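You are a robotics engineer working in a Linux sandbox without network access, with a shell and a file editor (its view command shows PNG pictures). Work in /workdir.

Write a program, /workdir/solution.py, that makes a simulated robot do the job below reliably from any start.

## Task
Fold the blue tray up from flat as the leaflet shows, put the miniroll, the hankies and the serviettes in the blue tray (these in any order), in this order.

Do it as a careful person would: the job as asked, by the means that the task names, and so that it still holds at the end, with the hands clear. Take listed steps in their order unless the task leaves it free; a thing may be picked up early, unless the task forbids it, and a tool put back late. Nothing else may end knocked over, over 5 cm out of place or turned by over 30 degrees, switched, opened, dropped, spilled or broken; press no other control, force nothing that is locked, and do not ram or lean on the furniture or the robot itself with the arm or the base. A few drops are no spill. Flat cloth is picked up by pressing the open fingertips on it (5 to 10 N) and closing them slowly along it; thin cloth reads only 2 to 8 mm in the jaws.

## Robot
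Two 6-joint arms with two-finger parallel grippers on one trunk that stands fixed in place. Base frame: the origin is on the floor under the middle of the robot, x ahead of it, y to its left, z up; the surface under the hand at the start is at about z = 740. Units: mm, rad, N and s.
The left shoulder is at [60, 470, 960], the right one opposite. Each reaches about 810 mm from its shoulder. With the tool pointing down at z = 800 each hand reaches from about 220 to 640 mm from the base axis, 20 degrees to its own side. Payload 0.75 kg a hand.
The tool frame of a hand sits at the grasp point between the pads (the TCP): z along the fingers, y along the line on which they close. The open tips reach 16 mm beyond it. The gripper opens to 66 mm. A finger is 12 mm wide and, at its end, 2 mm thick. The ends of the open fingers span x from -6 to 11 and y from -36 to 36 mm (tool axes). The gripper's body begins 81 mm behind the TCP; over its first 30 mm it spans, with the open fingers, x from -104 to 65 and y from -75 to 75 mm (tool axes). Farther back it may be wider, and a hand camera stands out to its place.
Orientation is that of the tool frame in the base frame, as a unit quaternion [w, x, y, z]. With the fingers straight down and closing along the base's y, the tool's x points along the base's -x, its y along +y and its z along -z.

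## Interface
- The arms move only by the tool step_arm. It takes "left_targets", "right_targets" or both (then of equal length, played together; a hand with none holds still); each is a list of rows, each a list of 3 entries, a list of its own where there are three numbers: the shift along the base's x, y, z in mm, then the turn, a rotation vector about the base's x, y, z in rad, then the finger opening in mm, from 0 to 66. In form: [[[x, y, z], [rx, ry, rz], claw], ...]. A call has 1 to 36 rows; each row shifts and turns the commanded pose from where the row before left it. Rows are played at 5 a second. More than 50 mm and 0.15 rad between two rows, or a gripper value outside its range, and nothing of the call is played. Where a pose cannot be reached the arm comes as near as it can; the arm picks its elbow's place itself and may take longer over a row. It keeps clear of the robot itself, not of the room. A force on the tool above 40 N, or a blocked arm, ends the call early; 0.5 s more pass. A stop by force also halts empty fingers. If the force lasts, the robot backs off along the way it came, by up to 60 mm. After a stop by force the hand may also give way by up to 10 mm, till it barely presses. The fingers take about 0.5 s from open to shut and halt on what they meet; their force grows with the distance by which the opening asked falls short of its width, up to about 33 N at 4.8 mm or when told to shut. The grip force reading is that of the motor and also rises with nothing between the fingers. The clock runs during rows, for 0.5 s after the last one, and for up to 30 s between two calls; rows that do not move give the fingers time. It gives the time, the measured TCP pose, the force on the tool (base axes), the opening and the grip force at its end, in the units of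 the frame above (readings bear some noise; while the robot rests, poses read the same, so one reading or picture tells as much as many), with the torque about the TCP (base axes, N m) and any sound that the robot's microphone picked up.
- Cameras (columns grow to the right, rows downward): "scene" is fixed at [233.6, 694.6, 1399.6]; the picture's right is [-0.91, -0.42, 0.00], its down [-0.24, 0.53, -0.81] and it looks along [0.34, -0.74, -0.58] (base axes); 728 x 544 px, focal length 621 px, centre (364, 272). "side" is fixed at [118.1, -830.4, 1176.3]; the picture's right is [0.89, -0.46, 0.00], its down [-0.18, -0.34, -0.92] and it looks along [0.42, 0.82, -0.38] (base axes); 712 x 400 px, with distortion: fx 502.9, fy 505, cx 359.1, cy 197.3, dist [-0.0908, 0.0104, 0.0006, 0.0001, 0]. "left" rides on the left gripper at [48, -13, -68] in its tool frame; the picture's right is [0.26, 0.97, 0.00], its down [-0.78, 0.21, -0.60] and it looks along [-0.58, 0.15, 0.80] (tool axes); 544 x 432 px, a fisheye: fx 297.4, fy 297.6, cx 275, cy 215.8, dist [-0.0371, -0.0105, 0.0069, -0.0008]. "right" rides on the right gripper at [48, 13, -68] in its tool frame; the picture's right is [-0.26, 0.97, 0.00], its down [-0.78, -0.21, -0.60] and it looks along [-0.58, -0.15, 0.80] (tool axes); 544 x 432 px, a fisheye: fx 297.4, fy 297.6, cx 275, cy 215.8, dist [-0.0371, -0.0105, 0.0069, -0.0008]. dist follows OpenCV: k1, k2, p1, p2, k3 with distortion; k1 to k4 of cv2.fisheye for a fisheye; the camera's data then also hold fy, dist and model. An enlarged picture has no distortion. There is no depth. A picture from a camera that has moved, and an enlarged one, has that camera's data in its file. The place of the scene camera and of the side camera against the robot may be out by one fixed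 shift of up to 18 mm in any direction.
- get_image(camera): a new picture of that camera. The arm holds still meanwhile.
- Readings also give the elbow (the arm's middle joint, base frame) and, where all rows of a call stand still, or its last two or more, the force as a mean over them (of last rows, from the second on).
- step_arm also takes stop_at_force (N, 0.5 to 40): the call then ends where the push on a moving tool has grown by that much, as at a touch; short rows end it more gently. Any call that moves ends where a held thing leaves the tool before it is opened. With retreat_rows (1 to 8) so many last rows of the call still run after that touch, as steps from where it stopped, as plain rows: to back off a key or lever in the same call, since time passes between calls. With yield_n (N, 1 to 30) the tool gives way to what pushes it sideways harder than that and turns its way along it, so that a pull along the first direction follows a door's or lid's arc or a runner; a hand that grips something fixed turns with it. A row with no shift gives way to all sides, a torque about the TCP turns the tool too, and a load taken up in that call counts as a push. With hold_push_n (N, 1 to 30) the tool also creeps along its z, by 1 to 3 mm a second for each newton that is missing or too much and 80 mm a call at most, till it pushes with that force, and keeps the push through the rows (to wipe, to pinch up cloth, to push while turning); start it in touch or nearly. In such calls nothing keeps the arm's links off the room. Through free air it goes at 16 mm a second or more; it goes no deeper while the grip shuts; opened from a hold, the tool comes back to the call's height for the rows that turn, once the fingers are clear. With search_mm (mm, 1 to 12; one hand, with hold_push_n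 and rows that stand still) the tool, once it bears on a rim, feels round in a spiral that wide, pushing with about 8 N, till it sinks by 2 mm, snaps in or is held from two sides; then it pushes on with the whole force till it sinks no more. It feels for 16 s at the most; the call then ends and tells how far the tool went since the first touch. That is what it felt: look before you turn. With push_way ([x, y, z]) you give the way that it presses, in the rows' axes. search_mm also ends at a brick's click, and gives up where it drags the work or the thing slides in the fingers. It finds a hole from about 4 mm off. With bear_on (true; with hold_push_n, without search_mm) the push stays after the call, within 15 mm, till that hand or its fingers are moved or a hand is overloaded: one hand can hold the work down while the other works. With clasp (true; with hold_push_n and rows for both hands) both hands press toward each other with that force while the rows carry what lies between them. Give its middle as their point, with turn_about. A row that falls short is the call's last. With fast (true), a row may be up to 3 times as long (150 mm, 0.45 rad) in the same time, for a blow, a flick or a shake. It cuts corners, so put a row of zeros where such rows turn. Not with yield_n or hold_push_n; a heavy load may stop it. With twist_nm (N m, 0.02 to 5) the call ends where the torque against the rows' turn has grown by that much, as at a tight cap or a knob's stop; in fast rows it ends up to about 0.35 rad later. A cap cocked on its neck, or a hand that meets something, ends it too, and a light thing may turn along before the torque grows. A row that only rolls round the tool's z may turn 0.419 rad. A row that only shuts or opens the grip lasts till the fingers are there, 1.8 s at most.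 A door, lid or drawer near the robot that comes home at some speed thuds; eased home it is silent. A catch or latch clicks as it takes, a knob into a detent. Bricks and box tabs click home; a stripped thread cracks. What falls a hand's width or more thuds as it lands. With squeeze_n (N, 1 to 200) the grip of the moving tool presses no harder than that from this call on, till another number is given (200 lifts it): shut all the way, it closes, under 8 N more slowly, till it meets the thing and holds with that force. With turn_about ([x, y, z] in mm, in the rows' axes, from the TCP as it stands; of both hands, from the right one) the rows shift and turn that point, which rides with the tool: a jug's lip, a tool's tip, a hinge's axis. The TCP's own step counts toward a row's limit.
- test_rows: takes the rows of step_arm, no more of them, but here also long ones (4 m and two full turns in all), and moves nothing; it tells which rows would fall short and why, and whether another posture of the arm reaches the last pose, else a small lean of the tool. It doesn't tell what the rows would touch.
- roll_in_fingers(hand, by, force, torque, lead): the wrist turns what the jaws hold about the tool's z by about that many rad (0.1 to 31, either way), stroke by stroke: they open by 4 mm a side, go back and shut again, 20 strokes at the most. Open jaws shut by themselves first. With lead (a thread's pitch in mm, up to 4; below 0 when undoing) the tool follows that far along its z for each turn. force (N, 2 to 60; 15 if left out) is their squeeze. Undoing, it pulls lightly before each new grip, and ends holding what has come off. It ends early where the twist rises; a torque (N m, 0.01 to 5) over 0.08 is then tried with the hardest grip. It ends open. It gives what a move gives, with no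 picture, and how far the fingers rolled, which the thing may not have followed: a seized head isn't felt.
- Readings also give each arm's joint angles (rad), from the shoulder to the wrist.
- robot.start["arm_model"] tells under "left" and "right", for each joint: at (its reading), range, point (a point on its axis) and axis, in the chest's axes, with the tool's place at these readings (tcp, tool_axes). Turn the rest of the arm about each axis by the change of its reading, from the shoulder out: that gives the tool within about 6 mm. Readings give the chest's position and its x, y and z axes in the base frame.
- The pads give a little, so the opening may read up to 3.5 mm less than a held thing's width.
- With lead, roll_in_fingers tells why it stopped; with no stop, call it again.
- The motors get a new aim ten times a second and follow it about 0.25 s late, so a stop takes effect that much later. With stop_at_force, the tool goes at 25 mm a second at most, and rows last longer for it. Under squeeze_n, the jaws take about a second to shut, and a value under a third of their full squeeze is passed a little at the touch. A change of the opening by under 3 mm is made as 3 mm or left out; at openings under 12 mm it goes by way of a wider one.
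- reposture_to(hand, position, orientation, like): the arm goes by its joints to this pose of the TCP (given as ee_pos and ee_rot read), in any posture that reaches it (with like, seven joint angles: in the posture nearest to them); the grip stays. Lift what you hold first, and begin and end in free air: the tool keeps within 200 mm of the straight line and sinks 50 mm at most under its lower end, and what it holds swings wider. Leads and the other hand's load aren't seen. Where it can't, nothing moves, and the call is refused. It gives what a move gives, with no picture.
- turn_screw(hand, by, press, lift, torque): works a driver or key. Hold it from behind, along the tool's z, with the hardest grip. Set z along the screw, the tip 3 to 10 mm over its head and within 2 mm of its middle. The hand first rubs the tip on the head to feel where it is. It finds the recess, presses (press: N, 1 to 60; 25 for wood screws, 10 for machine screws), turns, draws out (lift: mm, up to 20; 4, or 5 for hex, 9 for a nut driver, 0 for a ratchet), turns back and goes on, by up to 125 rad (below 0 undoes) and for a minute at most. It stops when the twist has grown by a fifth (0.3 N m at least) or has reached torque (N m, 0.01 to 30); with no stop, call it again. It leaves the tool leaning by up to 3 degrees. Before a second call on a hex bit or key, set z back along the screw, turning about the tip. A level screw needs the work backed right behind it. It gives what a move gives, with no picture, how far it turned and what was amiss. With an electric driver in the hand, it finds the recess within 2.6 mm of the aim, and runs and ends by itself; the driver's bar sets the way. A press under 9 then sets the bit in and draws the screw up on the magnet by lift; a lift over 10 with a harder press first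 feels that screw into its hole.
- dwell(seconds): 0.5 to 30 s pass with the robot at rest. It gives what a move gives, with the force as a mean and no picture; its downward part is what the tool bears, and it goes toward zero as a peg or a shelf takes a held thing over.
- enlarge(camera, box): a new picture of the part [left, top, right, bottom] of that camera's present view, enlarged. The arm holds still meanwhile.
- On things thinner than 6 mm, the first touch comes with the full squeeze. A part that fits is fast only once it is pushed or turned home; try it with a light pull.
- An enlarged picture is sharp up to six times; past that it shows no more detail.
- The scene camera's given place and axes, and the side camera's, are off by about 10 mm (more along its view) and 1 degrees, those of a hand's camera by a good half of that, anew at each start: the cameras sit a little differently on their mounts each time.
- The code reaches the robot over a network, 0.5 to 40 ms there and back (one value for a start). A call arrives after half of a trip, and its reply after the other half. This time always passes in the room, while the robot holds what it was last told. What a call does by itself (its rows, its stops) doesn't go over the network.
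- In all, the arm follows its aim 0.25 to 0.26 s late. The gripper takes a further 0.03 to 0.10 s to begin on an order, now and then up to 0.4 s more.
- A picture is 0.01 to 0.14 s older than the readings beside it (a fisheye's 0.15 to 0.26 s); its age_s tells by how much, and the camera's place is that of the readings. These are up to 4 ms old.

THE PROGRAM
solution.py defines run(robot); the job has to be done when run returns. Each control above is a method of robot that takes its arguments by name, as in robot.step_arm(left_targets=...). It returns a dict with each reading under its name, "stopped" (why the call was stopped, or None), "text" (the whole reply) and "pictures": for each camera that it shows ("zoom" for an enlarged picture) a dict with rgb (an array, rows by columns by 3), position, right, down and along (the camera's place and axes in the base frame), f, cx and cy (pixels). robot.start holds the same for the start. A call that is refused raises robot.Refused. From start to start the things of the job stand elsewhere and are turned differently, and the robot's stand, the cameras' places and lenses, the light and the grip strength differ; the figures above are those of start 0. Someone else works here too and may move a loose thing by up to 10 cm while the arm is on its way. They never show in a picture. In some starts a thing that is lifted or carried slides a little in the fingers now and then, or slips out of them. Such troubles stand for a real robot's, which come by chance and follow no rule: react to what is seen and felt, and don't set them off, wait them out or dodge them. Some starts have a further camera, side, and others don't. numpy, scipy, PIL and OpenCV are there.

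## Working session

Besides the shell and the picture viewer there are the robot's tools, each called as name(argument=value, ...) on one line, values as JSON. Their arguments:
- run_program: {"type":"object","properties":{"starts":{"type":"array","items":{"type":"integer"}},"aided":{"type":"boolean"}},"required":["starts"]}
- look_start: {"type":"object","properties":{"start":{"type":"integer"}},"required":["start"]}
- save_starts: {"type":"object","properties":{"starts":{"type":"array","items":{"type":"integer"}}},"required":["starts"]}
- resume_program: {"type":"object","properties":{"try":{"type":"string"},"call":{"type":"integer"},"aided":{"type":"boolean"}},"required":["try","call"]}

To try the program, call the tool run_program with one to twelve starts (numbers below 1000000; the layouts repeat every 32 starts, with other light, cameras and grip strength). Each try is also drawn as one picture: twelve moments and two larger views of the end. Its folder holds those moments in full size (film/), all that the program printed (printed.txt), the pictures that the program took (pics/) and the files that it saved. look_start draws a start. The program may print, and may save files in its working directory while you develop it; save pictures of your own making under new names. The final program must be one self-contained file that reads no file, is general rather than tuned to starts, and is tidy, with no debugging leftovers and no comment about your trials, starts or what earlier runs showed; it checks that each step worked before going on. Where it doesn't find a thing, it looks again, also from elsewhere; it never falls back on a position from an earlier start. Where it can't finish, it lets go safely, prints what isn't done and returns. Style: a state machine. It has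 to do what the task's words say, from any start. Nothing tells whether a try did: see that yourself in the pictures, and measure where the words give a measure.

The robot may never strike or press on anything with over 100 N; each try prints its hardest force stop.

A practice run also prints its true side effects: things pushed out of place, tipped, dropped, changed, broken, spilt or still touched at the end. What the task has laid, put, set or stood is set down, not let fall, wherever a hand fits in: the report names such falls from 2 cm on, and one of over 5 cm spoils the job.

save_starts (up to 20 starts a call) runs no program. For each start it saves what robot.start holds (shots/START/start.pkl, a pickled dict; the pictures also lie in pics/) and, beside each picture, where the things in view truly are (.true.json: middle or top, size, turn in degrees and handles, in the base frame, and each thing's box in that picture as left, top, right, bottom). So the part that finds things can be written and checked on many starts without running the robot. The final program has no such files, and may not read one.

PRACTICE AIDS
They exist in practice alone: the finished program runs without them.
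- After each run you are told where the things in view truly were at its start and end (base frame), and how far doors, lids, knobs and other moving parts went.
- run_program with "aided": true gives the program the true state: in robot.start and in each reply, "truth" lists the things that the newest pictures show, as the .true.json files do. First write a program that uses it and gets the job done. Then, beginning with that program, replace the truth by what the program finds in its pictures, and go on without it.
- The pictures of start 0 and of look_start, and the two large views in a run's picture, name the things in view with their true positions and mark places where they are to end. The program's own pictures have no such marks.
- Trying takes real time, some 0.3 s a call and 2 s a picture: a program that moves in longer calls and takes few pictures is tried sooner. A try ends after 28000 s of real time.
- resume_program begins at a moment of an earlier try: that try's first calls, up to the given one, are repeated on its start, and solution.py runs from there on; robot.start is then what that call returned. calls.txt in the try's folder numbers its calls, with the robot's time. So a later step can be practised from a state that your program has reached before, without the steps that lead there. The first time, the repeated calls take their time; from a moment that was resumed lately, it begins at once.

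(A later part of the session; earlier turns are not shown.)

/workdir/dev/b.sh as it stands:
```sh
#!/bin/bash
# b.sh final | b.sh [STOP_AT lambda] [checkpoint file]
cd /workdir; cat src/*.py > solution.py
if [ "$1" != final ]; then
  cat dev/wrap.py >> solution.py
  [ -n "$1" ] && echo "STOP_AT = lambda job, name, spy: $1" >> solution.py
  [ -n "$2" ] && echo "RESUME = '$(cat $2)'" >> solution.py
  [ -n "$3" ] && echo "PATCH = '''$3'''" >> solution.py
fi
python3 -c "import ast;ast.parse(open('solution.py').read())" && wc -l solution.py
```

```bash
cd /workdir && cat src/f_job.py
```

```text
# ---------------------------------------------------------------- the job

# Per hand, about the blank: distance to its side, height, azimuth, lean and tilt.
CALIBRATION_VIEWS = ((170, 200, 90, 0, 0), (190, 140, 110, 15, 20), (170, 150, 180, -15, -25),
                     (190, 150, 180, 15, 10), (170, 170, -135, 25, 0), (165, 150, -90, 30, 15),
                     (160, 135, -90, 10, -15))
# Per hand, over its side of the table: x, distance to its side, height, lean and tilt.
SURVEY_VIEWS = ((280, 330, 280, 0, 0), (420, 430, 260, 0, -15), (380, 230, 240, 10, 0), (260, 470, 250, 25, 10))
OVER_RIM, EASY_LEAN = 82.0, 32


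class GiveUp(Exception):
    """The job cannot be finished."""


class Job:
    """The state machine: each state is a method that returns the next one."""

    def __init__(self, robot):
        self.robot = robot
        self.tray = Tray()
        self.hands = Hands(robot, self.tray)
        self.arms = self.hands.arms
        self.cameras = {"scene": Camera(), **{hand: Camera(arm) for hand, arm in self.arms.items()}}
        self.pictures = [Picture(robot.start["pictures"][name], camera) for name, camera in self.cameras.items()]
        self.things = [Thing("hankies", "green", (105, 50, 26), self.tray),
                       Thing("serviettes", "orange", (100, 52, 36), self.tray),
                       Thing("miniroll", "purple", (52, 52, 98), self.tray, is_round=True)]
        self.table = self.step = self.goal = self.thing = self.grip = None
        self.outcomes = [{}]
        self.done, self.packed = set(), []
        self.tries, self.clicks = collections.Counter(), collections.Counter()

    def run(self):
        state = self.survey
        while state:
            try:
                state = self.enter(state)
            except (GiveUp, self.robot.Refused) as reason:
                return self.abandon(reason)

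    def enter(self, state):
        try:
            return state()
        except Jolt:
            self.count("recovering from a jolt or a slip", 14)
            return self.recover

    def count(self, what, limit):
        """Numbers the attempts at something, from 0, and gives up past the limit."""
        self.tries[what] += 1
        if self.tries[what] > limit:
            raise GiveUp(f"too many attempts at {what}")
        return self.tries[what] - 1

    # ------------------------------------------------------------ looking

    def photograph(self, names=("scene", *SIDE)):
        return [Picture(self.robot.get_image(camera=name)["pictures"][name], self.cameras[name]) for name in names]

    def empty_hands(self):
        return [hand for hand in SIDE if not (self.hands.body.carrying and hand == self.grip[0])]

    def view_table(self, number):
        x, y, z, lean, tilt = SURVEY_VIEWS[number % len(SURVEY_VIEWS)]
        self.hands.travel({hand: (np.array([x, SIDE[hand] * y, TABLE + z]), posture(-X, lean, SIDE[hand] * tilt), 66)
                           for hand in self.empty_hands()})
        return self.photograph()

    def watch_pose(self, hand):
        """Beside the tray, out of the other hand's way, with the tray in view."""
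        return self.hands.based((-60, SIDE[hand] * 215, 170), posture(-X, 0, -SIDE[hand] * 25), 66)

    def stand_back(self):
        self.hands.travel({hand: self.watch_pose(hand) for hand in self.empty_hands()})

    def view_tray(self):
        self.stand_back()
        return self.photograph()

    def locate(self, pictures, outcomes, loose):
        """Fits each outcome (new angles of some creases) and keeps the best, the first one favoured.

        The outline of a standing flap can mislead, so the area that it covers has the last word.
        """
        state, before, found = self.tray.state, self.tray.state.copy(), []
        changed = np.array([any(hinge in outcome for outcome in outcomes) for hinge in HINGES])
        overlap = lambda: self.tray.overlap(pictures)
        for outcome in outcomes:
            state[:] = before
            for hinge, angle in outcome.items():
                self.tray[hinge] = angle
            for picture in pictures:
                picture.place(np.zeros(6))
            if loose > 10:
                climb(state, np.r_[loose, loose, loose / 200, 0 * changed], overlap, 3, loyalty=150)
            Fit(self.tray, np.r_[8, 8, 0.05, rad(np.where(changed, 8, 0.7))], pictures).run((14, 8, 4, 3))
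            state[3:] = np.minimum(state[3:], rad(95))
            climb(state, np.r_[0, 0, 0, rad(28) * changed * (state[3:] > rad(60))], overlap, 2, loyalty=1500)
            found.append((overlap(), self.tray.moved(state[:3]), [picture.slack for picture in pictures]))
        _, best, slacks = max(found, key=lambda entry: entry[0])
        for picture, slack in zip(pictures, slacks):
            picture.place(slack)
        trays = [tray.moved(best.state[:3]) for _, tray, _ in found]
        state[:] = max(trays, key=lambda tray: tray.overlap(pictures) + 500 * (tray is trays[0])).state
        good, bad = self.tray.agreement(pictures)
        if good > 20 and bad < 0.3 * good:
            return True
        state[:] = before
        return False

    def locate_anew(self, pictures, outcomes):
        """Looks for the tray all over the table."""
        before = self.tray.state.copy()
        find_tray(self.tray, pictures)
        if self.locate(pictures, outcomes, 30):
            good, bad = self.tray.agreement(pictures)
            if good > 45 and bad < 0.15 * good:
                return True
        self.tray.state[:] = before
        return False

    def look(self, outcomes=({},), loose=0):
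        """Updates the tray and the things from new pictures; looks from elsewhere if they don't fit."""
        self.pictures = self.photograph()
        for number in range(len(SURVEY_VIEWS) + 1):
            if self.locate(self.pictures, outcomes, loose) or self.locate_anew(self.pictures, outcomes):
                break
            self.pictures, loose = self.view_table(number - 1) if number else self.view_tray(), 60
        else:
            raise GiveUp("the tray is not to be made out")
        for thing in self.loose_things():
            held = self.hands.body.carrying and thing is self.thing
            if not held and (not thing.known or thing.gone_from(self.pictures)):
                thing.known = thing.find(self.pictures, self.table.within)

    def survey(self):
        """Finds the blank and, from its known outline, the errors of the arms and cameras."""
        number = self.count("finding the blank", 4)
        pictures = self.pictures + self.view_table(number)
        self.pictures = []
        find_tray(self.tray, pictures)
        flat = np.r_[40, 40, 0.2, np.full(len(HINGES), 1e-4)]
        fit = lambda reaches: Fit(self.tray, flat, pictures, calibrating=True).run(reaches)
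        fit((40, 30, 20, 12, 6))
        if self.tray.agreement(pictures)[0] < 60:
            return self.survey
        for y, z, azimuth, lean, tilt in CALIBRATION_VIEWS:
            paths = {}
            for hand, side in SIDE.items():
                R = posture(level(rad(side * azimuth)), lean, side * tilt)
                tip = self.tray.at(0, 0, z) + [-25, side * y, 0] + R[:, 2] * [100, 100, 0]
                paths[hand] = [(self.arms[hand].reachable(tip, R, 555), R)]
            self.hands.go(paths, rest=2)
            pictures += self.photograph(SIDE)
        fit((20, 12, 6, 3, 3))
        good, bad = self.tray.agreement(pictures)
        if bad > 0.1 * good:
            return self.survey
        self.table = Table(pictures, self.tray)
        for thing in self.things:
            thing.known = thing.find(pictures[:6], self.table.within)
        return self.decide

    def search(self):
        """Looks round the table for things that are not where they were."""
        missing = [thing for thing in self.things if not thing.known]
        pictures = self.view_table(self.count("finding the " + missing[0].name, 10))
        for thing in missing:
            thing.known = thing.find(pictures, self.table.within)
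        return self.decide

    # ------------------------------------------------------------ deciding

    def loose_things(self):
        return [thing for thing in self.things if thing not in self.packed]

    def folded(self):
        return all(("end", ("inner", sy)) in self.done for sy in (-1, 1))

    def settled(self, thing):
        """Whether a thing lies in the finished tray and leaves room for the others."""
        filled = self.tray.local(thing.hull())[:, 1].max()
        needed = sum(other.size[1] + 6 for other in self.loose_things() if other is not thing)
        return self.folded() and thing.in_tray and (thing.is_round or filled + needed < FLOOR_END)

    def phases(self):
        """What is left to do, in the leaflet's order, after breaking the creases of the flat flaps."""
        tray, both = self.tray, (-1, 1)
        overfold = lambda sx: min(147 + 3 * self.tries["top", sx], 159)
        packing = Step("pack")
        for thing in self.loose_things():
            packing.poses += pack_step(thing, SIDE[self.hand_for(thing)],
                                       (60,) if thing.is_round else (-50, 22)).poses
        phases = [[[crease_step(("wall", sx), sy) for sy in both] for sx in both]
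                  + [[crease_step(("inner", sy), sy)] for sy in both],
                  [[wall_step(sx, sy, max(tray["wall", sx], 8), overfold(sx)) for sy in both] for sx in both],
                  [[ear_step(sx, sy, max(tray["wall", sx], 80), min(tray["ear", sx, sy], 80))]
                   for sy in both for sx in both],
                  [[end_step(sy, tray["outer", sy], tray["top", sy], tray["inner", sy])] for sy in both],
                  [[packing]] if packing.poses else []]
        phases = [[job for job in phase if (job[0].kind, job[0].part) not in self.done] for phase in phases]
        return [phase for phase in phases if phase]

    def decide(self):
        """Takes the next step that has room where the tray lies; else makes room."""
        if not all(thing.known for thing in self.things):
            return self.search
        self.packed += list(filter(self.settled, self.loose_things()))
        phases = self.phases()
        if not phases:
            return self.finish
        last, dragged = self.step and self.step.hand, self.step and self.step.kind == "drag"
        room = Room(self.tray, self.table, self.loose_things() if len(phases) > 1 else [])
        steps = [step for job in phases[0] for step in job]
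        self.step = max(steps, key=lambda step: min(room.here(step).min(), 0) + 0.01 * (step.hand == last))
        if room.here(self.step).min() < (-6 if dragged else 0) and not self.packed:
            self.goal, gain, in_the_way = room.choose(phases)
            if in_the_way:
                self.thing = in_the_way[0]
                return self.fetch
            if gain > room.here(self.step).min() + 3:
                self.step = room.drag()
        if self.step.kind == "pack":
            self.goal = None
            self.thing = min(self.loose_things(), key=lambda thing: (
                thing.is_round, not thing.in_tray, norm(thing.at() - SHOULDER[self.hand_for(thing)])))
            return self.fetch
        return self.approach

    # ------------------------------------------------------------ folding

    def approach(self):
        """Brings the hands over their places, looks once more and holds the card down."""
        step, hands = self.step, self.hands
        self.outcomes = [{}]
        holds = {hand: pose for hand, pose in step.holds.items()
                 if step.kind == "drag" or not np.array_equal(hands.pressing.get(hand), pose[0])}
        goals = {hand: hands.based(*pose) for hand, pose in holds.items()}
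        if step.hand:
            goals[step.hand] = hands.based(*step.poses[0][1:])
        hands.travel(goals)
        if holds:
            scene = lambda: np.r_[self.tray.at(0, 240, 0), self.tray.at(0, -240, 0),
                                  *(thing.at() for thing in self.things)]
            before = scene()
            self.look()
            if abs(scene() - before).max() > 15 or not all(thing.known for thing in self.things):
                self.count("reaching things that move", 12)
                return self.decide
            if any(norm(self.arms[hand].tip[:2] - tip[:2]) > 80 for hand, (tip, *_) in goals.items()):
                hands.travel(goals)
            hands.press(holds, 2 if step.kind == "drag" else 8)
        if step.hand:
            hands.descend(step)
        return {"drag": self.drag, "crease": self.crease, "wall": self.raise_wall,
                "ear": self.fold_ear, "end": self.close_end}[step.kind]

    def drag(self):
        self.count("sliding the tray", 16)
        try:
            self.hands.drag(self.step.holds, self.goal, 5.5 * 0.75 ** min(self.tries["stiff"], 3))
        except Jolt:
            self.tries["stiff"] += 1
            raise
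        self.hands.rise(SIDE)
        self.look(loose=25)
        return self.decide

    def crease(self):
        hinge = self.step.part
        number = self.count(f"creasing {hinge}", 8)
        self.outcomes = [{hinge: 8}]
        forces = (16, 12, 4) if hinge[0] == "wall" else (12, 10, 2)
        self.hands.crease(self.step, (4, 5.5, 2.5, 7)[number % 4], *forces)
        return self.check

    def raise_wall(self):
        hinge = self.step.part
        self.count(f"raising {hinge}", 7)
        ears = [("ear", hinge[1], sy) for sy in (-1, 1)]
        self.outcomes = [{hinge: wall, **{ear: min(splay, self.tray[ear]) for ear in ears}}
                         for wall, splay in ((90, -25), (75, -5), (50, 0), (28, 0), (8, 0))]
        self.hands.raise_wall(self.step)
        return self.check

    def fold_ear(self):
        """An ear that is partly turned in hardly shows; if it is not there to be gripped, it is all in."""
        hinge = self.step.part
        self.count(f"folding {hinge}", 6)
        wall, likely = ("wall", hinge[1]), 90 if self.tray[hinge] > 25 else self.tray[hinge]
        self.outcomes = [{hinge: angle, wall: self.tray[wall]} for angle in (likely, -40, 0, 45)]
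        if self.hands.fold_ear(self.step):
            self.outcomes = [{hinge: angle, wall: 88} for angle in (90, 0)]
        else:
            self.stand_back()
        return self.check

    def close_end(self):
        sy = self.step.part[1]
        self.count(f"closing end {sy}", 6)
        self.outcomes = [dict(zip((("outer", sy), ("top", sy), ("inner", sy)), angles))
                         for angles in ((55, 55, 55), (49, 50, 17), (43, 0, 17), (0, 0, 10), (90, 86, 94))]
        self.hands.body.clicks = self.clicks[sy]
        try:
            self.hands.close_end(self.step)
        finally:
            self.clicks[sy] = self.hands.body.clicks
        if self.clicks[sy]:
            self.outcomes.reverse()
        else:
            self.stand_back()
        return self.check

    def check(self):
        self.hands.rise([self.step.hand])
        self.look(self.outcomes, 0 if self.hands.pressing else 60)
        return self.judge

    def judge(self):
        """Tells from the angles seen whether the step worked; one that fell short stays on the list."""
        step, tray = self.step, self.tray
        self.outcomes = [{}]
        angle, side = tray[step.part], step.part[1]
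        if step.kind == "end":
            return self.judge_end
        if {"crease": angle > 8.5, "wall": angle > 84, "ear": angle > 68 and tray["wall", side] > 81}[step.kind]:
            self.done.add((step.kind, step.part))
        elif step.kind == "wall" and angle > 60:
            self.tries["top", side] += 1
        elif step.kind == "wall" and angle < 20:
            self.done.discard(("crease", step.part))
        return self.decide

    def judge_end(self):
        """An end that is not locked springs open; one that stands without both clicks is pressed again."""
        tray, sy = self.tray, self.step.part[1]
        if tray["outer", sy] > 78:
            for hinge in HINGES:
                if hinge[0] == "wall" or hinge[-1] == sy:
                    tray[hinge] = {"top": 86, "inner": 94}.get(hinge[0], 89)
            if self.clicks[sy] >= (2 if self.tries[f"closing end {sy}"] < 3 else 1):
                self.done.add(("end", self.step.part))
        else:
            self.clicks[sy] = 0
            if tray["outer", sy] < 10 and tray["inner", sy] < 7:
                self.done.discard(("crease", self.step.part))
        return self.decide

    # ------------------------------------------------------------ packing

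    def hand_for(self, thing):
        if thing.in_tray:
            return "left" if thing.is_round else "right"
        return min(SIDE, key=lambda hand: norm(thing.at() - SHOULDER[hand]))

    def grasp(self, thing, hand):
        """Fingertips, level way of the hand's back and its lean for a thing; whether that is in reach."""
        back = unit((SHOULDER[hand] - thing.at()) * [1, 1, 0])
        free_to_turn = thing.is_round and thing.upright
        if not free_to_turn:
            back = level(thing.state[2]) * np.copysign(1, level(thing.state[2]) @ back)
        for lean in range(12, 63 if free_to_turn else 23, 10):
            tip = thing.at(0, grip_height(thing) + CARD * thing.in_tray) - back * 12 * np.sin(rad(lean))
            excess = self.arms[hand].stretch(tip, posture(back, -lean)) - REACH
            if excess < 0:
                break
        return tip, back, lean, excess < (18 if free_to_turn else 0)

    def fetch(self):
        """Looks at the thing from close by and picks it up, or first pulls it into reach."""
        thing, hands = self.thing, self.hands
        self.count("picking up the " + thing.name, 14)
        self.outcomes = [{}]
        hand = self.hand_for(thing)
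        tip, back, lean, _ = self.grasp(thing, hand)
        R, before = posture(back, -min(lean, EASY_LEAN)), thing.at()
        hands.travel({hand: (tip - R[:, 2] * 125, R, 66), OTHER[hand]: self.watch_pose(OTHER[hand])})
        thing.known = thing.find(self.photograph([hand, "scene"]), self.table.within)
        if not thing.known or norm(thing.at() - before) > 25:
            return self.decide
        tip, back, lean, in_reach = self.grasp(thing, hand)
        if not in_reach:
            return self.pull
        return self.pick if norm(back - unit(R[:, 0] * [1, 1, 0])) < 0.4 else self.decide

    def pick(self):
        """Lowers the open hand, sees whether the thing still lies as it did, and takes it."""
        thing, hands = self.thing, self.hands
        hand = self.hand_for(thing)
        tip, back, lean, _ = self.grasp(thing, hand)
        R = posture(back, -lean)
        hands.hover(hand, tip, R, min(thing.size[1] + (10 if thing.in_tray else 16), 66))
        if thing.shifted_in(self.photograph([hand])) and self.count("seeing the " + thing.name, 14) < 3:
            return self.fetch
        if not hands.take(hand, tip, thing.size[1]):
            return self.recover
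        self.grip = hand, tip, back, lean
        return self.set_aside if self.goal is not None or lean > EASY_LEAN else self.set_in_tray

    def pull(self):
        thing = self.thing
        hand = self.hand_for(thing)
        way = (SHOULDER[hand] - thing.at()) * [1, 1, 0]
        for lean in (25, 35, 45, 55):
            tip, R = thing.at(0, thing.size[2] + 6 * np.sin(rad(lean))), posture(unit(way), -lean)
            if self.arms[hand].stretch(tip, R) < REACH:
                break
        if thing.upright or self.arms[hand].stretch(tip, R) > REACH + 32:
            raise GiveUp(f"no hand reaches the {thing.name}")
        tip, shift = self.arms[hand].reachable(tip, R, REACH + 15), unit(way) * min(norm(way) - REACH + 25, 105)
        self.hands.travel({hand: (tip, R, 0)})
        self.hands.pull(hand, tip, R, shift)
        thing.state[:2] += shift[:2]
        return self.fetch

    def set_aside(self):
        """Sets the held thing down within easy reach, and where the folding will not get to it."""
        thing, (hand, _, back, lean) = self.thing, self.grip
        if lean > EASY_LEAN:
            spot = np.r_[(SHOULDER[hand] - back * 660)[:2], TABLE]
        else:
            spot = self.table.free_spot(thing, [other for other in self.things if other is not thing],
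                                        [self.tray, self.tray.moved(self.goal)], SHOULDER[hand])
        start = self.arms[hand].tip
        goal = start + spot - thing.at()
        self.hands.carry(hand, [(start + Z * 46,), (goal + Z * 46,), (goal + Z * 10,)], 20)
        self.hands.carry(hand, [(goal - Z * 2,)], 3)
        self.hands.let_go(hand, 14)
        thing.state[:2] = spot[:2]
        self.hands.rise([hand])
        self.look()
        return self.decide

    def slot(self, thing):
        """Where along the tray to lower a thing, and where to slide it before letting go."""
        filled = max([self.tray.local(other.hull())[:, 1].max() for other in self.packed], default=-FLOOR_END)
        half = thing.size[1] / 2
        if thing.is_round:
            return (min((filled + FLOOR_END) / 2, FLOOR_END - half - (6 if thing.upright else 17)),) * 2
        if not self.packed:
            return (half + 24 - FLOOR_END,) * 2
        snug = sum(other.size[1] for other in self.packed) + 26 + half - FLOOR_END
        return min(filled + 21 + half, FLOOR_END - 22 - half), snug

    def set_in_tray(self):
        """Carries the held thing low to the tray, looks, lifts it over the wall and sets it down."""
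        thing, hands, tray = self.thing, self.hands, self.tray
        hand, _, _, lean = self.grip
        arm, height, setback = self.arms[hand], grip_height(thing), 12 * np.sin(rad(lean))

        def pose(y, above):
            way = unit((SHOULDER[hand] - tray.at(0, y, 0)) * [1, 1, 0])
            way = way if thing.is_round and thing.upright else -tray.axes[:, 0]
            return tray.at(0, y, CARD + height + above) - way * setback, posture(way, -lean)

        start = np.r_[arm.tip[:2], TABLE + height + (OVER_RIM if thing.in_tray else 45)]
        line = np.linspace(start, np.r_[pose(0, 0)[0][:2], start[2]], 60)
        outside = np.linalg.norm(np.maximum(abs(tray.local(line)[:, :2]) - (WALL_HINGE, END_HINGE), 0), axis=1) > 85
        hands.carry(hand, [(arm.reachable(start, arm.R, REACH + 10),)], 12, rest=not outside.any())
        if outside.any():
            hands.carry(hand, [(line[outside][-1], pose(0, 0)[1])], 25, rest=1)
        self.look()
        way = unit(arm.axes()[:, 0] * [1, 1, 0])
        picture = next(picture for picture in self.pictures if picture.arm is arm)
        along, up = thing.find_in_hand(picture, arm.where() + way * setback - Z * height, way)
        setback, sunk = setback + along, max(-up, 0)

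        lower_at, leave_at = self.slot(thing)
        over = pose(lower_at, OVER_RIM + sunk)
        hands.carry(hand, [(np.r_[arm.tip[:2], over[0][2]],), over], 22, free=True)
        hands.carry(hand, [pose(lower_at, 10 + sunk), pose(lower_at, 4 + sunk)], 12)
        if arm.lag()[2] > 14:
            self.count("lowering the " + thing.name, 4)
            hands.carry(hand, [over], 15)
            thing.state[:2] = arm.tip[:2]
            return self.set_in_tray
        hands.carry(hand, [pose(leave_at, 3 + sunk), pose(leave_at, -2)], 4)
        hands.let_go(hand)
        thing.state[:] = *tray.at(0, leave_at, 0)[:2], tray.state[2]
        return self.check_packed

    def recount(self):
        """A packed thing that is seen beside the tray has to be packed again."""
        around = self.table.within & (away_from(self.tray.at(0, 0, 0)) < 240)
        self.packed = [thing for thing in self.packed if not thing.find(self.pictures, around) or thing.in_tray]

    def check_packed(self):
        """Looks into the tray from above to see where the thing has come to lie."""
        hand = self.grip[0]
        self.hands.travel({hand: self.hands.based((-25, SIDE[hand] * 25, 160), posture(-X, 0), 66)})
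        self.thing.known = False
        self.look()
        self.recount()
        return self.decide

    # ------------------------------------------------------------ ending

    def open_hands(self):
        """Puts back what is still held, opens both hands a little and lifts them."""
        carrying, self.hands.body.carrying = self.hands.body.carrying, False
        if carrying and self.arms[self.grip[0]].width > 20:
            hand, tip, back, lean = self.grip
            arm, R, over = self.arms[hand], posture(back, -lean), tip + Z * OVER_RIM
            self.hands.go({hand: [(np.r_[arm.tip[:2], over[2]],), (arm.reachable(over, R, REACH + 10), R),
                                  (tip + Z * 14,)]}, 15)
            self.hands.go({hand: [(tip,)]}, 3)
        self.hands.go({hand: [(None, None, min(max(arm.width + 10, 14), 66), NO_PUSH), (None,)]
                       for hand, arm in self.arms.items()}, squeeze_n=200)
        self.hands.rise(SIDE)

    def recover(self):
        """After a jolt, a slip or a missed grip: lets go, rises and takes stock."""
        self.open_hands()
        if self.table is None:
            return self.survey
        if self.thing and self.thing not in self.packed:
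            self.thing.known = False
        self.stand_back()
        self.look(self.outcomes, loose=60)
        return self.judge if self.outcomes[0] else self.decide

    def finish(self):
        """With the hands clear, makes sure that all three things are in the tray."""
        self.stand_back()
        self.look()
        self.recount()
        if self.loose_things():
            return self.decide
        print("The tray is folded; the miniroll, the hankies and the serviettes are in it.")

    def abandon(self, reason):
        try:
            self.open_hands()
        except (Jolt, self.robot.Refused):
            print("The hands could not be moved clear.")
        left = ["folding the tray"] * (not self.folded())
        left += ["packing the " + thing.name for thing in self.loose_things()]
        print(f"Stopped: {reason}. Not done: {', '.join(left)}.")


def run(robot):
    Job(robot).run()
```

```bash
cd /workdir && dev/b.sh final && cp solution.py my/final_v1.py && grep -n "truth\|pickle\|open(" solution.py; python3 -m pyflakes solution.py 2>/dev/null
```

```text
1873 solution.py
```

run_program(starts=[1000,1001,1002,1003,1004,1005,1006,1007,1008,1009,1010,1011])

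```text
start 1000: the program ran to its end; ended at 568 s after 385 calls; force stops 1, the hardest at 40 N; side effects: none; picture: runs/074_start1000/film.png
truly, at the start (base frame, mm): blue tray middle [425.0, 17.0, 741.0], turned 100.0 degrees; miniroll middle [576.0, 276.0, 789.0], turned 123.0 degrees; blue tray inside top [421.0, 17.0, 743.0], turned 100.0 degrees; hankies middle [574.0, -348.0, 753.0], turned 151.0 degrees; serviettes middle [383.0, -322.0, 758.0], turned -104.0 degrees; blue tray right back ear middle [306.0, 133.0, 741.0], turned to 0.0 degrees (shut 90.0, open 0.0); blue tray left inner wall middle [461.0, -189.0, 741.0], turned to 0.0 degrees (shut 90.0, open 0.0); blue tray right outer wall middle [401.0, 155.0, 741.0], turned to 0.0 degrees (shut 90.0, open 0.0); blue tray back wall middle [328.0, 0.0, 741.0], turned to 0.0 degrees (shut 90.0, open 0.0); blue tray left wall top middle [455.0, -155.0, 741.0], turned to 0.0 degrees (shut 90.0, open 0.0); blue tray right wall top middle [395.0, 190.0, 741.0], turned to 0.0 degrees (shut 90.0, open 0.0); blue tray right inner wall middle [389.0, 223.0, 741.0], turned to 0.0 degrees (shut 90.0, open 0.0); blue tray left outer wall middle [449.0, -121.0, 741.0], turned to 0.0 degrees (shut 90.0, open 0.0); blue tray left back ear middle [353.0, -132.0, 741.0], turned to 0.0 degrees (shut 90.0, open 0.0); blue tray right front ear middle [497.0, 167.0, 741.0], turned to 0.0 degrees (shut 90.0, open 0.0); blue tray left front ear middle [544.0, -99.0, 741.0], turned to 0.0 degrees (shut 90.0, open 0.0)
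truly, at the end (base frame, mm): blue tray middle [398.0, 10.0, 741.0], turned 107.0 degrees; miniroll middle [382.0, 70.0, 792.0], turned 93.0 degrees; blue tray inside top [394.0, 8.0, 743.0], turned 107.0 degrees; hankies middle [396.0, 17.0, 756.0], turned -163.0 degrees; serviettes middle [417.0, -51.0, 761.0], turned -158.0 degrees; blue tray right wall top middle [368.0, 110.0, 805.0], turned to 82.8 degrees (shut 90.0, open 0.0); blue tray left wall top middle [429.0, -91.0, 805.0], turned to 83.9 degrees (shut 90.0, open 0.0); blue tray right back ear middle [332.0, 99.0, 772.0], turned to 89.6 degrees (shut 90.0, open 0.0); blue tray left back ear middle [393.0, -102.0, 772.0], turned to 89.6 degrees (shut 90.0, open 0.0); blue tray right outer wall middle [367.0, 113.0, 773.0], turned to 89.6 degrees (shut 90.0, open 0.0); blue tray left outer wall middle [430.0, -94.0, 773.0], turned to 89.6 degrees (shut 90.0, open 0.0); blue tray right inner wall middle [369.0, 107.0, 774.0], turned to 96.5 degrees (shut 90.0, open 0.0); blue tray left inner wall middle [428.0, -87.0, 774.0], turned to 95.4 degrees (shut 90.0, open 0.0); blue tray right front ear middle [403.0, 121.0, 772.0], turned to 89.6 degrees (shut 90.0, open 0.0); blue tray left front ear middle [464.0, -80.0, 772.0], turned to 89.6 degrees (shut 90.0, open 0.0); blue tray back wall middle [334.0, -10.0, 773.0], turned to 89.3 degrees (shut 90.0, open 0.0)
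truly, parts that move: blue tray right back ear turns from 90 (shut) to 0 (open) degrees: 0 at the start, -38.7 to 156.1 on the way, 89.6 at the end; blue tray left inner wall turns from 90 (shut) to 0 (open) degrees: 0 at the start, 0 to 109.7 on the way, 95.4 at the end; blue tray right outer wall turns from 90 (shut) to 0 (open) degrees: 0 at the start, -0.1 to 90.5 on the way, 89.6 at the end; blue tray back wall turns from 90 (shut) to 0 (open) degrees: 0 at the start, 0 to 149.6 on the way, 89.3 at the end; blue tray left wall top turns from 90 (shut) to 0 (open) degrees: 0 at the start, -0.6 to 98.6 on the way, 83.9 at the end; blue tray right wall top turns from 90 (shut) to 0 (open) degrees: 0 at the start, -0.6 to 97.8 on the way, 82.8 at the end; blue tray right inner wall turns from 90 (shut) to 0 (open) degrees: 0 at the start, -0.2 to 110.7 on the way, 96.5 at the end; blue tray left outer wall turns from 90 (shut) to 0 (open) degrees: 0 at the start, -0.1 to 90.4 on the way, 89.6 at the end
The tray is folded; the miniroll, the hankies and the serviettes are in it.

start 1001: the program ran to its end; ended at 559 s after 369 calls; force stops 0; side effects: none; picture: runs/074_start1001/film.png
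truly, at the start (base frame, mm): blue tray middle [400.0, -67.0, 741.0], turned -84.0 degrees; miniroll middle [485.0, 428.0, 789.0], turned -120.0 degrees; blue tray inside top [404.0, -67.0, 743.0], turned -84.0 degrees; hankies middle [702.0, -290.0, 753.0], turned -26.0 degrees; serviettes middle [499.0, -409.0, 758.0], turned -71.0 degrees; blue tray left wall top middle [383.0, 107.0, 741.0], turned to 0.0 degrees (shut 90.0, open 0.0); blue tray left inner wall middle [379.0, 141.0, 741.0], turned to 0.0 degrees (shut 90.0, open 0.0); blue tray left outer wall middle [386.0, 72.0, 741.0], turned to 0.0 degrees (shut 90.0, open 0.0); blue tray left front ear middle [290.0, 57.0, 741.0], turned to 0.0 degrees (shut 90.0, open 0.0); blue tray right inner wall middle [422.0, -275.0, 741.0], turned to 0.0 degrees (shut 90.0, open 0.0); blue tray right wall top middle [418.0, -241.0, 741.0], turned to 0.0 degrees (shut 90.0, open 0.0); blue tray right outer wall middle [415.0, -207.0, 741.0], turned to 0.0 degrees (shut 90.0, open 0.0); blue tray left back ear middle [483.0, 77.0, 741.0], turned to 0.0 degrees (shut 90.0, open 0.0); blue tray right front ear middle [318.0, -211.0, 741.0], turned to 0.0 degrees (shut 90.0, open 0.0); blue tray right back ear middle [510.0, -192.0, 741.0], turned to 0.0 degrees (shut 90.0, open 0.0); blue tray front wall middle [303.0, -77.0, 741.0], turned to 0.0 degrees (shut 90.0, open 0.0)
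truly, at the end (base frame, mm): blue tray middle [392.0, -25.0, 741.0], turned -79.0 degrees; miniroll middle [383.0, 40.0, 792.0], turned -167.0 degrees; blue tray inside top [396.0, -24.0, 743.0], turned -79.0 degrees; hankies middle [393.0, -20.0, 756.0], turned 11.0 degrees; serviettes middle [409.0, -92.0, 761.0], turned 16.0 degrees; blue tray right wall top middle [413.0, -128.0, 805.0], turned to 82.9 degrees (shut 90.0, open 0.0); blue tray left wall top middle [371.0, 79.0, 805.0], turned to 81.8 degrees (shut 90.0, open 0.0); blue tray right front ear middle [377.0, -135.0, 772.0], turned to 89.6 degrees (shut 90.0, open 0.0); blue tray left front ear middle [335.0, 71.0, 772.0], turned to 89.6 degrees (shut 90.0, open 0.0); blue tray right outer wall middle [414.0, -131.0, 773.0], turned to 89.6 degrees (shut 90.0, open 0.0); blue tray left outer wall middle [370.0, 82.0, 773.0], turned to 89.6 degrees (shut 90.0, open 0.0); blue tray right inner wall middle [412.0, -124.0, 774.0], turned to 96.3 degrees (shut 90.0, open 0.0); blue tray left inner wall middle [372.0, 75.0, 774.0], turned to 97.5 degrees (shut 90.0, open 0.0); blue tray right back ear middle [449.0, -120.0, 772.0], turned to 89.6 degrees (shut 90.0, open 0.0); blue tray left back ear middle [407.0, 86.0, 772.0], turned to 89.6 degrees (shut 90.0, open 0.0); blue tray front wall middle [326.0, -38.0, 773.0], turned to 89.3 degrees (shut 90.0, open 0.0)
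truly, parts that move: blue tray left wall top turns from 90 (shut) to 0 (open) degrees: 0 at the start, -0.7 to 98 on the way, 81.8 at the end; blue tray left inner wall turns from 90 (shut) to 0 (open) degrees: 0 at the start, 0 to 111 on the way, 97.5 at the end; blue tray left outer wall turns from 90 (shut) to 0 (open) degrees: 0 at the start, -0.1 to 90.6 on the way, 89.6 at the end; blue tray left front ear turns from 90 (shut) to 0 (open) degrees: 0 at the start, -38.6 to 159.5 on the way, 89.6 at the end; blue tray right inner wall turns from 90 (shut) to 0 (open) degrees: 0 at the start, -0.1 to 111.3 on the way, 96.3 at the end; blue tray right wall top turns from 90 (shut) to 0 (open) degrees: 0 at the start, -0.7 to 99.4 on the way, 82.9 at the end; blue tray right outer wall turns from 90 (shut) to 0 (open) degrees: 0 at the start, -0.1 to 90.5 on the way, 89.6 at the end; blue tray left back ear turns from 90 (shut) to 0 (open) degrees: 0 at the start, -15.8 to 157.8 on the way, 89.6 at the end
The tray is folded; the miniroll, the hankies and the serviettes are in it.

start 1002: the program ran to its end; ended at 567 s after 387 calls; force stops 0; side effects: none; picture: runs/074_start1002/film.png
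truly, at the start (base frame, mm): blue tray middle [429.0, -56.0, 741.0], turned -64.0 degrees; miniroll middle [494.0, 322.0, 789.0], turned -110.0 degrees; blue tray inside top [433.0, -54.0, 743.0], turned -64.0 degrees; hankies middle [675.0, -237.0, 753.0], turned 134.0 degrees; serviettes middle [404.0, -401.0, 758.0], turned 74.0 degrees; blue tray left wall top middle [353.0, 101.0, 741.0], turned to 0.0 degrees (shut 90.0, open 0.0); blue tray left outer wall middle [368.0, 70.0, 741.0], turned to 0.0 degrees (shut 90.0, open 0.0); blue tray left inner wall middle [337.0, 132.0, 741.0], turned to 0.0 degrees (shut 90.0, open 0.0); blue tray left front ear middle [283.0, 23.0, 741.0], turned to 0.0 degrees (shut 90.0, open 0.0); blue tray left back ear middle [457.0, 108.0, 741.0], turned to 0.0 degrees (shut 90.0, open 0.0); blue tray front wall middle [341.0, -99.0, 741.0], turned to 0.0 degrees (shut 90.0, open 0.0); blue tray back wall middle [517.0, -13.0, 741.0], turned to 0.0 degrees (shut 90.0, open 0.0); blue tray right front ear middle [401.0, -220.0, 741.0], turned to 0.0 degrees (shut 90.0, open 0.0); blue tray right outer wall middle [491.0, -182.0, 741.0], turned to 0.0 degrees (shut 90.0, open 0.0); blue tray right wall top middle [506.0, -213.0, 741.0], turned to 0.0 degrees (shut 90.0, open 0.0); blue tray right inner wall middle [521.0, -244.0, 741.0], turned to 0.0 degrees (shut 90.0, open 0.0)
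truly, at the end (base frame, mm): blue tray middle [415.0, -29.0, 741.0], turned -88.0 degrees; miniroll middle [410.0, 36.0, 792.0], turned -147.0 degrees; blue tray inside top [419.0, -29.0, 743.0], turned -88.0 degrees; hankies middle [418.0, -24.0, 756.0], turned -178.0 degrees; serviettes middle [419.0, -97.0, 761.0], turned 5.0 degrees; blue tray right wall top middle [418.0, -134.0, 805.0], turned to 81.6 degrees (shut 90.0, open 0.0); blue tray left wall top middle [412.0, 76.0, 805.0], turned to 84.4 degrees (shut 90.0, open 0.0); blue tray left front ear middle [375.0, 75.0, 772.0], turned to 89.6 degrees (shut 90.0, open 0.0); blue tray right front ear middle [381.0, -135.0, 772.0], turned to 89.6 degrees (shut 90.0, open 0.0); blue tray right outer wall middle [418.0, -137.0, 773.0], turned to 89.6 degrees (shut 90.0, open 0.0); blue tray left outer wall middle [412.0, 80.0, 773.0], turned to 89.6 degrees (shut 90.0, open 0.0); blue tray right inner wall middle [418.0, -130.0, 774.0], turned to 97.7 degrees (shut 90.0, open 0.0); blue tray left inner wall middle [412.0, 73.0, 774.0], turned to 95.0 degrees (shut 90.0, open 0.0); blue tray right back ear middle [455.0, -133.0, 772.0], turned to 89.6 degrees (shut 90.0, open 0.0); blue tray left back ear middle [449.0, 77.0, 772.0], turned to 89.6 degrees (shut 90.0, open 0.0); blue tray front wall middle [348.0, -31.0, 773.0], turned to 89.3 degrees (shut 90.0, open 0.0)
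truly, parts that move: blue tray left wall top turns from 90 (shut) to 0 (open) degrees: 0 at the start, -0.6 to 98.4 on the way, 84.4 at the end; blue tray left outer wall turns from 90 (shut) to 0 (open) degrees: 0 at the start, -0.1 to 90.4 on the way, 89.6 at the end; blue tray left inner wall turns from 90 (shut) to 0 (open) degrees: 0 at the start, 0 to 110.9 on the way, 95 at the end; blue tray left front ear turns from 90 (shut) to 0 (open) degrees: 0 at the start, -38.3 to 155.6 on the way, 89.6 at the end; blue tray left back ear turns from 90 (shut) to 0 (open) degrees: 0 at the start, -32.3 to 157.3 on the way, 89.6 at the end; blue tray front wall turns from 90 (shut) to 0 (open) degrees: 0 at the start, 0 to 149.5 on the way, 89.3 at the end; blue tray back wall turns from 90 (shut) to 0 (open) degrees: 0 at the start, 0 to 148.1 on the way, 89.3 at the end; blue tray right front ear turns from 90 (shut) to 0 (open) degrees: 0 at the start, -38.3 to 156.3 on the way, 89.6 at the end
The tray is folded; the miniroll, the hankies and the serviettes are in it.

start 1003: the program ran to its end; ended at 576 s after 390 calls; force stops 0; side effects: none; picture: runs/074_start1003/film.png
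truly, at the start (base frame, mm): blue tray middle [371.0, -129.0, 741.0], turned -83.0 degrees; miniroll middle [421.0, 300.0, 789.0], turned 67.0 degrees; blue tray inside top [375.0, -129.0, 743.0], turned -83.0 degrees; hankies middle [535.0, -400.0, 753.0], turned 97.0 degrees; serviettes middle [400.0, -471.0, 758.0], turned 129.0 degrees; blue tray right inner wall middle [395.0, -337.0, 741.0], turned to 0.0 degrees (shut 90.0, open 0.0); blue tray right wall top middle [391.0, -303.0, 741.0], turned to 0.0 degrees (shut 90.0, open 0.0); blue tray right outer wall middle [387.0, -268.0, 741.0], turned to 0.0 degrees (shut 90.0, open 0.0); blue tray right front ear middle [290.0, -275.0, 741.0], turned to 0.0 degrees (shut 90.0, open 0.0); blue tray left front ear middle [259.0, -7.0, 741.0], turned to 0.0 degrees (shut 90.0, open 0.0); blue tray right back ear middle [483.0, -252.0, 741.0], turned to 0.0 degrees (shut 90.0, open 0.0); blue tray left outer wall middle [354.0, 10.0, 741.0], turned to 0.0 degrees (shut 90.0, open 0.0); blue tray left wall top middle [350.0, 44.0, 741.0], turned to 0.0 degrees (shut 90.0, open 0.0); blue tray left inner wall middle [346.0, 78.0, 741.0], turned to 0.0 degrees (shut 90.0, open 0.0); blue tray front wall middle [273.0, -141.0, 741.0], turned to 0.0 degrees (shut 90.0, open 0.0); blue tray left back ear middle [451.0, 16.0, 741.0], turned to 0.0 degrees (shut 90.0, open 0.0)
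truly, at the end (base frame, mm): blue tray middle [371.0, -32.0, 741.0], turned -85.0 degrees; miniroll middle [366.0, 30.0, 792.0], turned 38.0 degrees; blue tray inside top [375.0, -32.0, 743.0], turned -85.0 degrees; hankies middle [371.0, -27.0, 756.0], turned 5.0 degrees; serviettes middle [380.0, -101.0, 761.0], turned -170.0 degrees; blue tray right wall top middle [380.0, -137.0, 805.0], turned to 83.0 degrees (shut 90.0, open 0.0); blue tray left wall top middle [361.0, 73.0, 805.0], turned to 83.3 degrees (shut 90.0, open 0.0); blue tray right front ear middle [343.0, -140.0, 772.0], turned to 89.6 degrees (shut 90.0, open 0.0); blue tray left front ear middle [325.0, 70.0, 772.0], turned to 89.6 degrees (shut 90.0, open 0.0); blue tray right outer wall middle [380.0, -140.0, 773.0], turned to 89.6 degrees (shut 90.0, open 0.0); blue tray left outer wall middle [361.0, 76.0, 773.0], turned to 89.6 degrees (shut 90.0, open 0.0); blue tray right inner wall middle [379.0, -133.0, 774.0], turned to 96.3 degrees (shut 90.0, open 0.0); blue tray left inner wall middle [362.0, 69.0, 774.0], turned to 96.0 degrees (shut 90.0, open 0.0); blue tray right back ear middle [417.0, -133.0, 772.0], turned to 89.6 degrees (shut 90.0, open 0.0); blue tray left back ear middle [398.0, 76.0, 772.0], turned to 89.6 degrees (shut 90.0, open 0.0); blue tray front wall middle [304.0, -38.0, 773.0], turned to 89.3 degrees (shut 90.0, open 0.0)
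truly, parts that move: blue tray right inner wall turns from 90 (shut) to 0 (open) degrees: 0 at the start, -0.1 to 110 on the way, 96.3 at the end; blue tray right wall top turns from 90 (shut) to 0 (open) degrees: 0 at the start, -0.9 to 99.6 on the way, 83 at the end; blue tray right outer wall turns from 90 (shut) to 0 (open) degrees: 0 at the start, -0.1 to 90.5 on the way, 89.6 at the end; blue tray right front ear turns from 90 (shut) to 0 (open) degrees: 0 at the start, -37.7 to 154.2 on the way, 89.6 at the end; blue tray left front ear turns from 90 (shut) to 0 (open) degrees: 0 at the start, -37.7 to 154.3 on the way, 89.6 at the end; blue tray right back ear turns from 90 (shut) to 0 (open) degrees: 0 at the start, -20.4 to 162 on the way, 89.6 at the end; blue tray left outer wall turns from 90 (shut) to 0 (open) degrees: 0 at the start, -0.1 to 90.6 on the way, 89.6 at the end; blue tray left wall top turns from 90 (shut) to 0 (open) degrees: 0 at the start, -0.6 to 98.7 on the way, 83.3 at the end
The tray is folded; the miniroll, the hankies and the serviettes are in it.

start 1004: the program ran to its end; ended at 577 s after 378 calls; force stops 0; side effects: none; picture: runs/074_start1004/film.png
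truly, at the start (base frame, mm): blue tray middle [429.0, 18.0, 741.0], turned -103.0 degrees; miniroll middle [640.0, 366.0, 789.0], turned -26.0 degrees; blue tray inside top [433.0, 17.0, 743.0], turned -103.0 degrees; hankies middle [512.0, -301.0, 753.0], turned -166.0 degrees; serviettes middle [410.0, -350.0, 758.0], turned -86.0 degrees; blue tray right inner wall middle [383.0, -186.0, 741.0], turned to 0.0 degrees (shut 90.0, open 0.0); blue tray right wall top middle [391.0, -153.0, 741.0], turned to 0.0 degrees (shut 90.0, open 0.0); blue tray right outer wall middle [398.0, -119.0, 741.0], turned to 0.0 degrees (shut 90.0, open 0.0); blue tray right front ear middle [305.0, -93.0, 741.0], turned to 0.0 degrees (shut 90.0, open 0.0); blue tray right back ear middle [494.0, -135.0, 741.0], turned to 0.0 degrees (shut 90.0, open 0.0); blue tray front wall middle [333.0, 39.0, 741.0], turned to 0.0 degrees (shut 90.0, open 0.0); blue tray left front ear middle [364.0, 170.0, 741.0], turned to 0.0 degrees (shut 90.0, open 0.0); blue tray back wall middle [525.0, -4.0, 741.0], turned to 0.0 degrees (shut 90.0, open 0.0); blue tray left outer wall middle [460.0, 154.0, 741.0], turned to 0.0 degrees (shut 90.0, open 0.0); blue tray left wall top middle [468.0, 188.0, 741.0], turned to 0.0 degrees (shut 90.0, open 0.0); blue tray left inner wall middle [475.0, 222.0, 741.0], turned to 0.0 degrees (shut 90.0, open 0.0)
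truly, at the end (base frame, mm): blue tray middle [372.0, -11.0, 741.0], turned -89.0 degrees; miniroll middle [371.0, 50.0, 792.0], turned -68.0 degrees; blue tray inside top [376.0, -10.0, 743.0], turned -89.0 degrees; hankies middle [371.0, -8.0, 756.0], turned -179.0 degrees; serviettes middle [373.0, -84.0, 761.0], turned -179.0 degrees; blue tray left wall top middle [369.0, 95.0, 805.0], turned to 81.8 degrees (shut 90.0, open 0.0); blue tray right wall top middle [374.0, -116.0, 805.0], turned to 81.6 degrees (shut 90.0, open 0.0); blue tray left front ear middle [332.0, 94.0, 772.0], turned to 89.6 degrees (shut 90.0, open 0.0); blue tray right front ear middle [337.0, -117.0, 772.0], turned to 89.6 degrees (shut 90.0, open 0.0); blue tray left outer wall middle [369.0, 98.0, 773.0], turned to 89.6 degrees (shut 90.0, open 0.0); blue tray right outer wall middle [374.0, -119.0, 773.0], turned to 89.6 degrees (shut 90.0, open 0.0); blue tray left inner wall middle [369.0, 91.0, 774.0], turned to 97.5 degrees (shut 90.0, open 0.0); blue tray right inner wall middle [374.0, -112.0, 774.0], turned to 97.7 degrees (shut 90.0, open 0.0); blue tray left back ear middle [406.0, 95.0, 772.0], turned to 89.6 degrees (shut 90.0, open 0.0); blue tray right back ear middle [411.0, -115.0, 772.0], turned to 89.6 degrees (shut 90.0, open 0.0); blue tray front wall middle [305.0, -12.0, 773.0], turned to 89.4 degrees (shut 90.0, open 0.0)
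truly, parts that move: blue tray right inner wall turns from 90 (shut) to 0 (open) degrees: 0 at the start, 0 to 110.3 on the way, 97.7 at the end; blue tray right wall top turns from 90 (shut) to 0 (open) degrees: 0 at the start, -0.6 to 98.5 on the way, 81.6 at the end; blue tray right outer wall turns from 90 (shut) to 0 (open) degrees: 0 at the start, -0.1 to 90.5 on the way, 89.6 at the end; blue tray right front ear turns from 90 (shut) to 0 (open) degrees: 0 at the start, -41.1 to 155.6 on the way, 89.6 at the end; blue tray right back ear turns from 90 (shut) to 0 (open) degrees: 0 at the start, -14.1 to 161.4 on the way, 89.6 at the end; blue tray front wall turns from 90 (shut) to 0 (open) degrees: 0 at the start, 0 to 150.1 on the way, 89.4 at the end; blue tray left front ear turns from 90 (shut) to 0 (open) degrees: 0 at the start, -41.1 to 156.6 on the way, 89.6 at the end; blue tray back wall turns from 90 (shut) to 0 (open) degrees: 0 at the start, 0 to 141.6 on the way, 89.4 at the end
The tray is folded; the miniroll, the hankies and the serviettes are in it.

start 1005: the program ran to its end; ended at 625 s after 413 calls; force stops 1, the hardest at 42 N; side effects: none; picture: runs/074_start1005/film.png
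truly, at the start (base frame, mm): blue tray middle [488.0, -71.0, 741.0], turned -94.0 degrees; miniroll middle [445.0, 279.0, 789.0], turned 144.0 degrees; blue tray inside top [492.0, -72.0, 743.0], turned -94.0 degrees; hankies middle [700.0, -416.0, 753.0], turned -112.0 degrees; serviettes middle [475.0, -401.0, 758.0], turned 163.0 degrees; blue tray right inner wall middle [474.0, -280.0, 741.0], turned to 0.0 degrees (shut 90.0, open 0.0); blue tray left front ear middle [400.0, 70.0, 741.0], turned to 0.0 degrees (shut 90.0, open 0.0); blue tray right wall top middle [476.0, -246.0, 741.0], turned to 0.0 degrees (shut 90.0, open 0.0); blue tray front wall middle [390.0, -65.0, 741.0], turned to 0.0 degrees (shut 90.0, open 0.0); blue tray right outer wall middle [479.0, -211.0, 741.0], turned to 0.0 degrees (shut 90.0, open 0.0); blue tray right front ear middle [382.0, -200.0, 741.0], turned to 0.0 degrees (shut 90.0, open 0.0); blue tray right back ear middle [575.0, -212.0, 741.0], turned to 0.0 degrees (shut 90.0, open 0.0); blue tray left outer wall middle [497.0, 68.0, 741.0], turned to 0.0 degrees (shut 90.0, open 0.0); blue tray left wall top middle [499.0, 103.0, 741.0], turned to 0.0 degrees (shut 90.0, open 0.0); blue tray left inner wall middle [501.0, 137.0, 741.0], turned to 0.0 degrees (shut 90.0, open 0.0); blue tray left back ear middle [593.0, 57.0, 741.0], turned to 0.0 degrees (shut 90.0, open 0.0)
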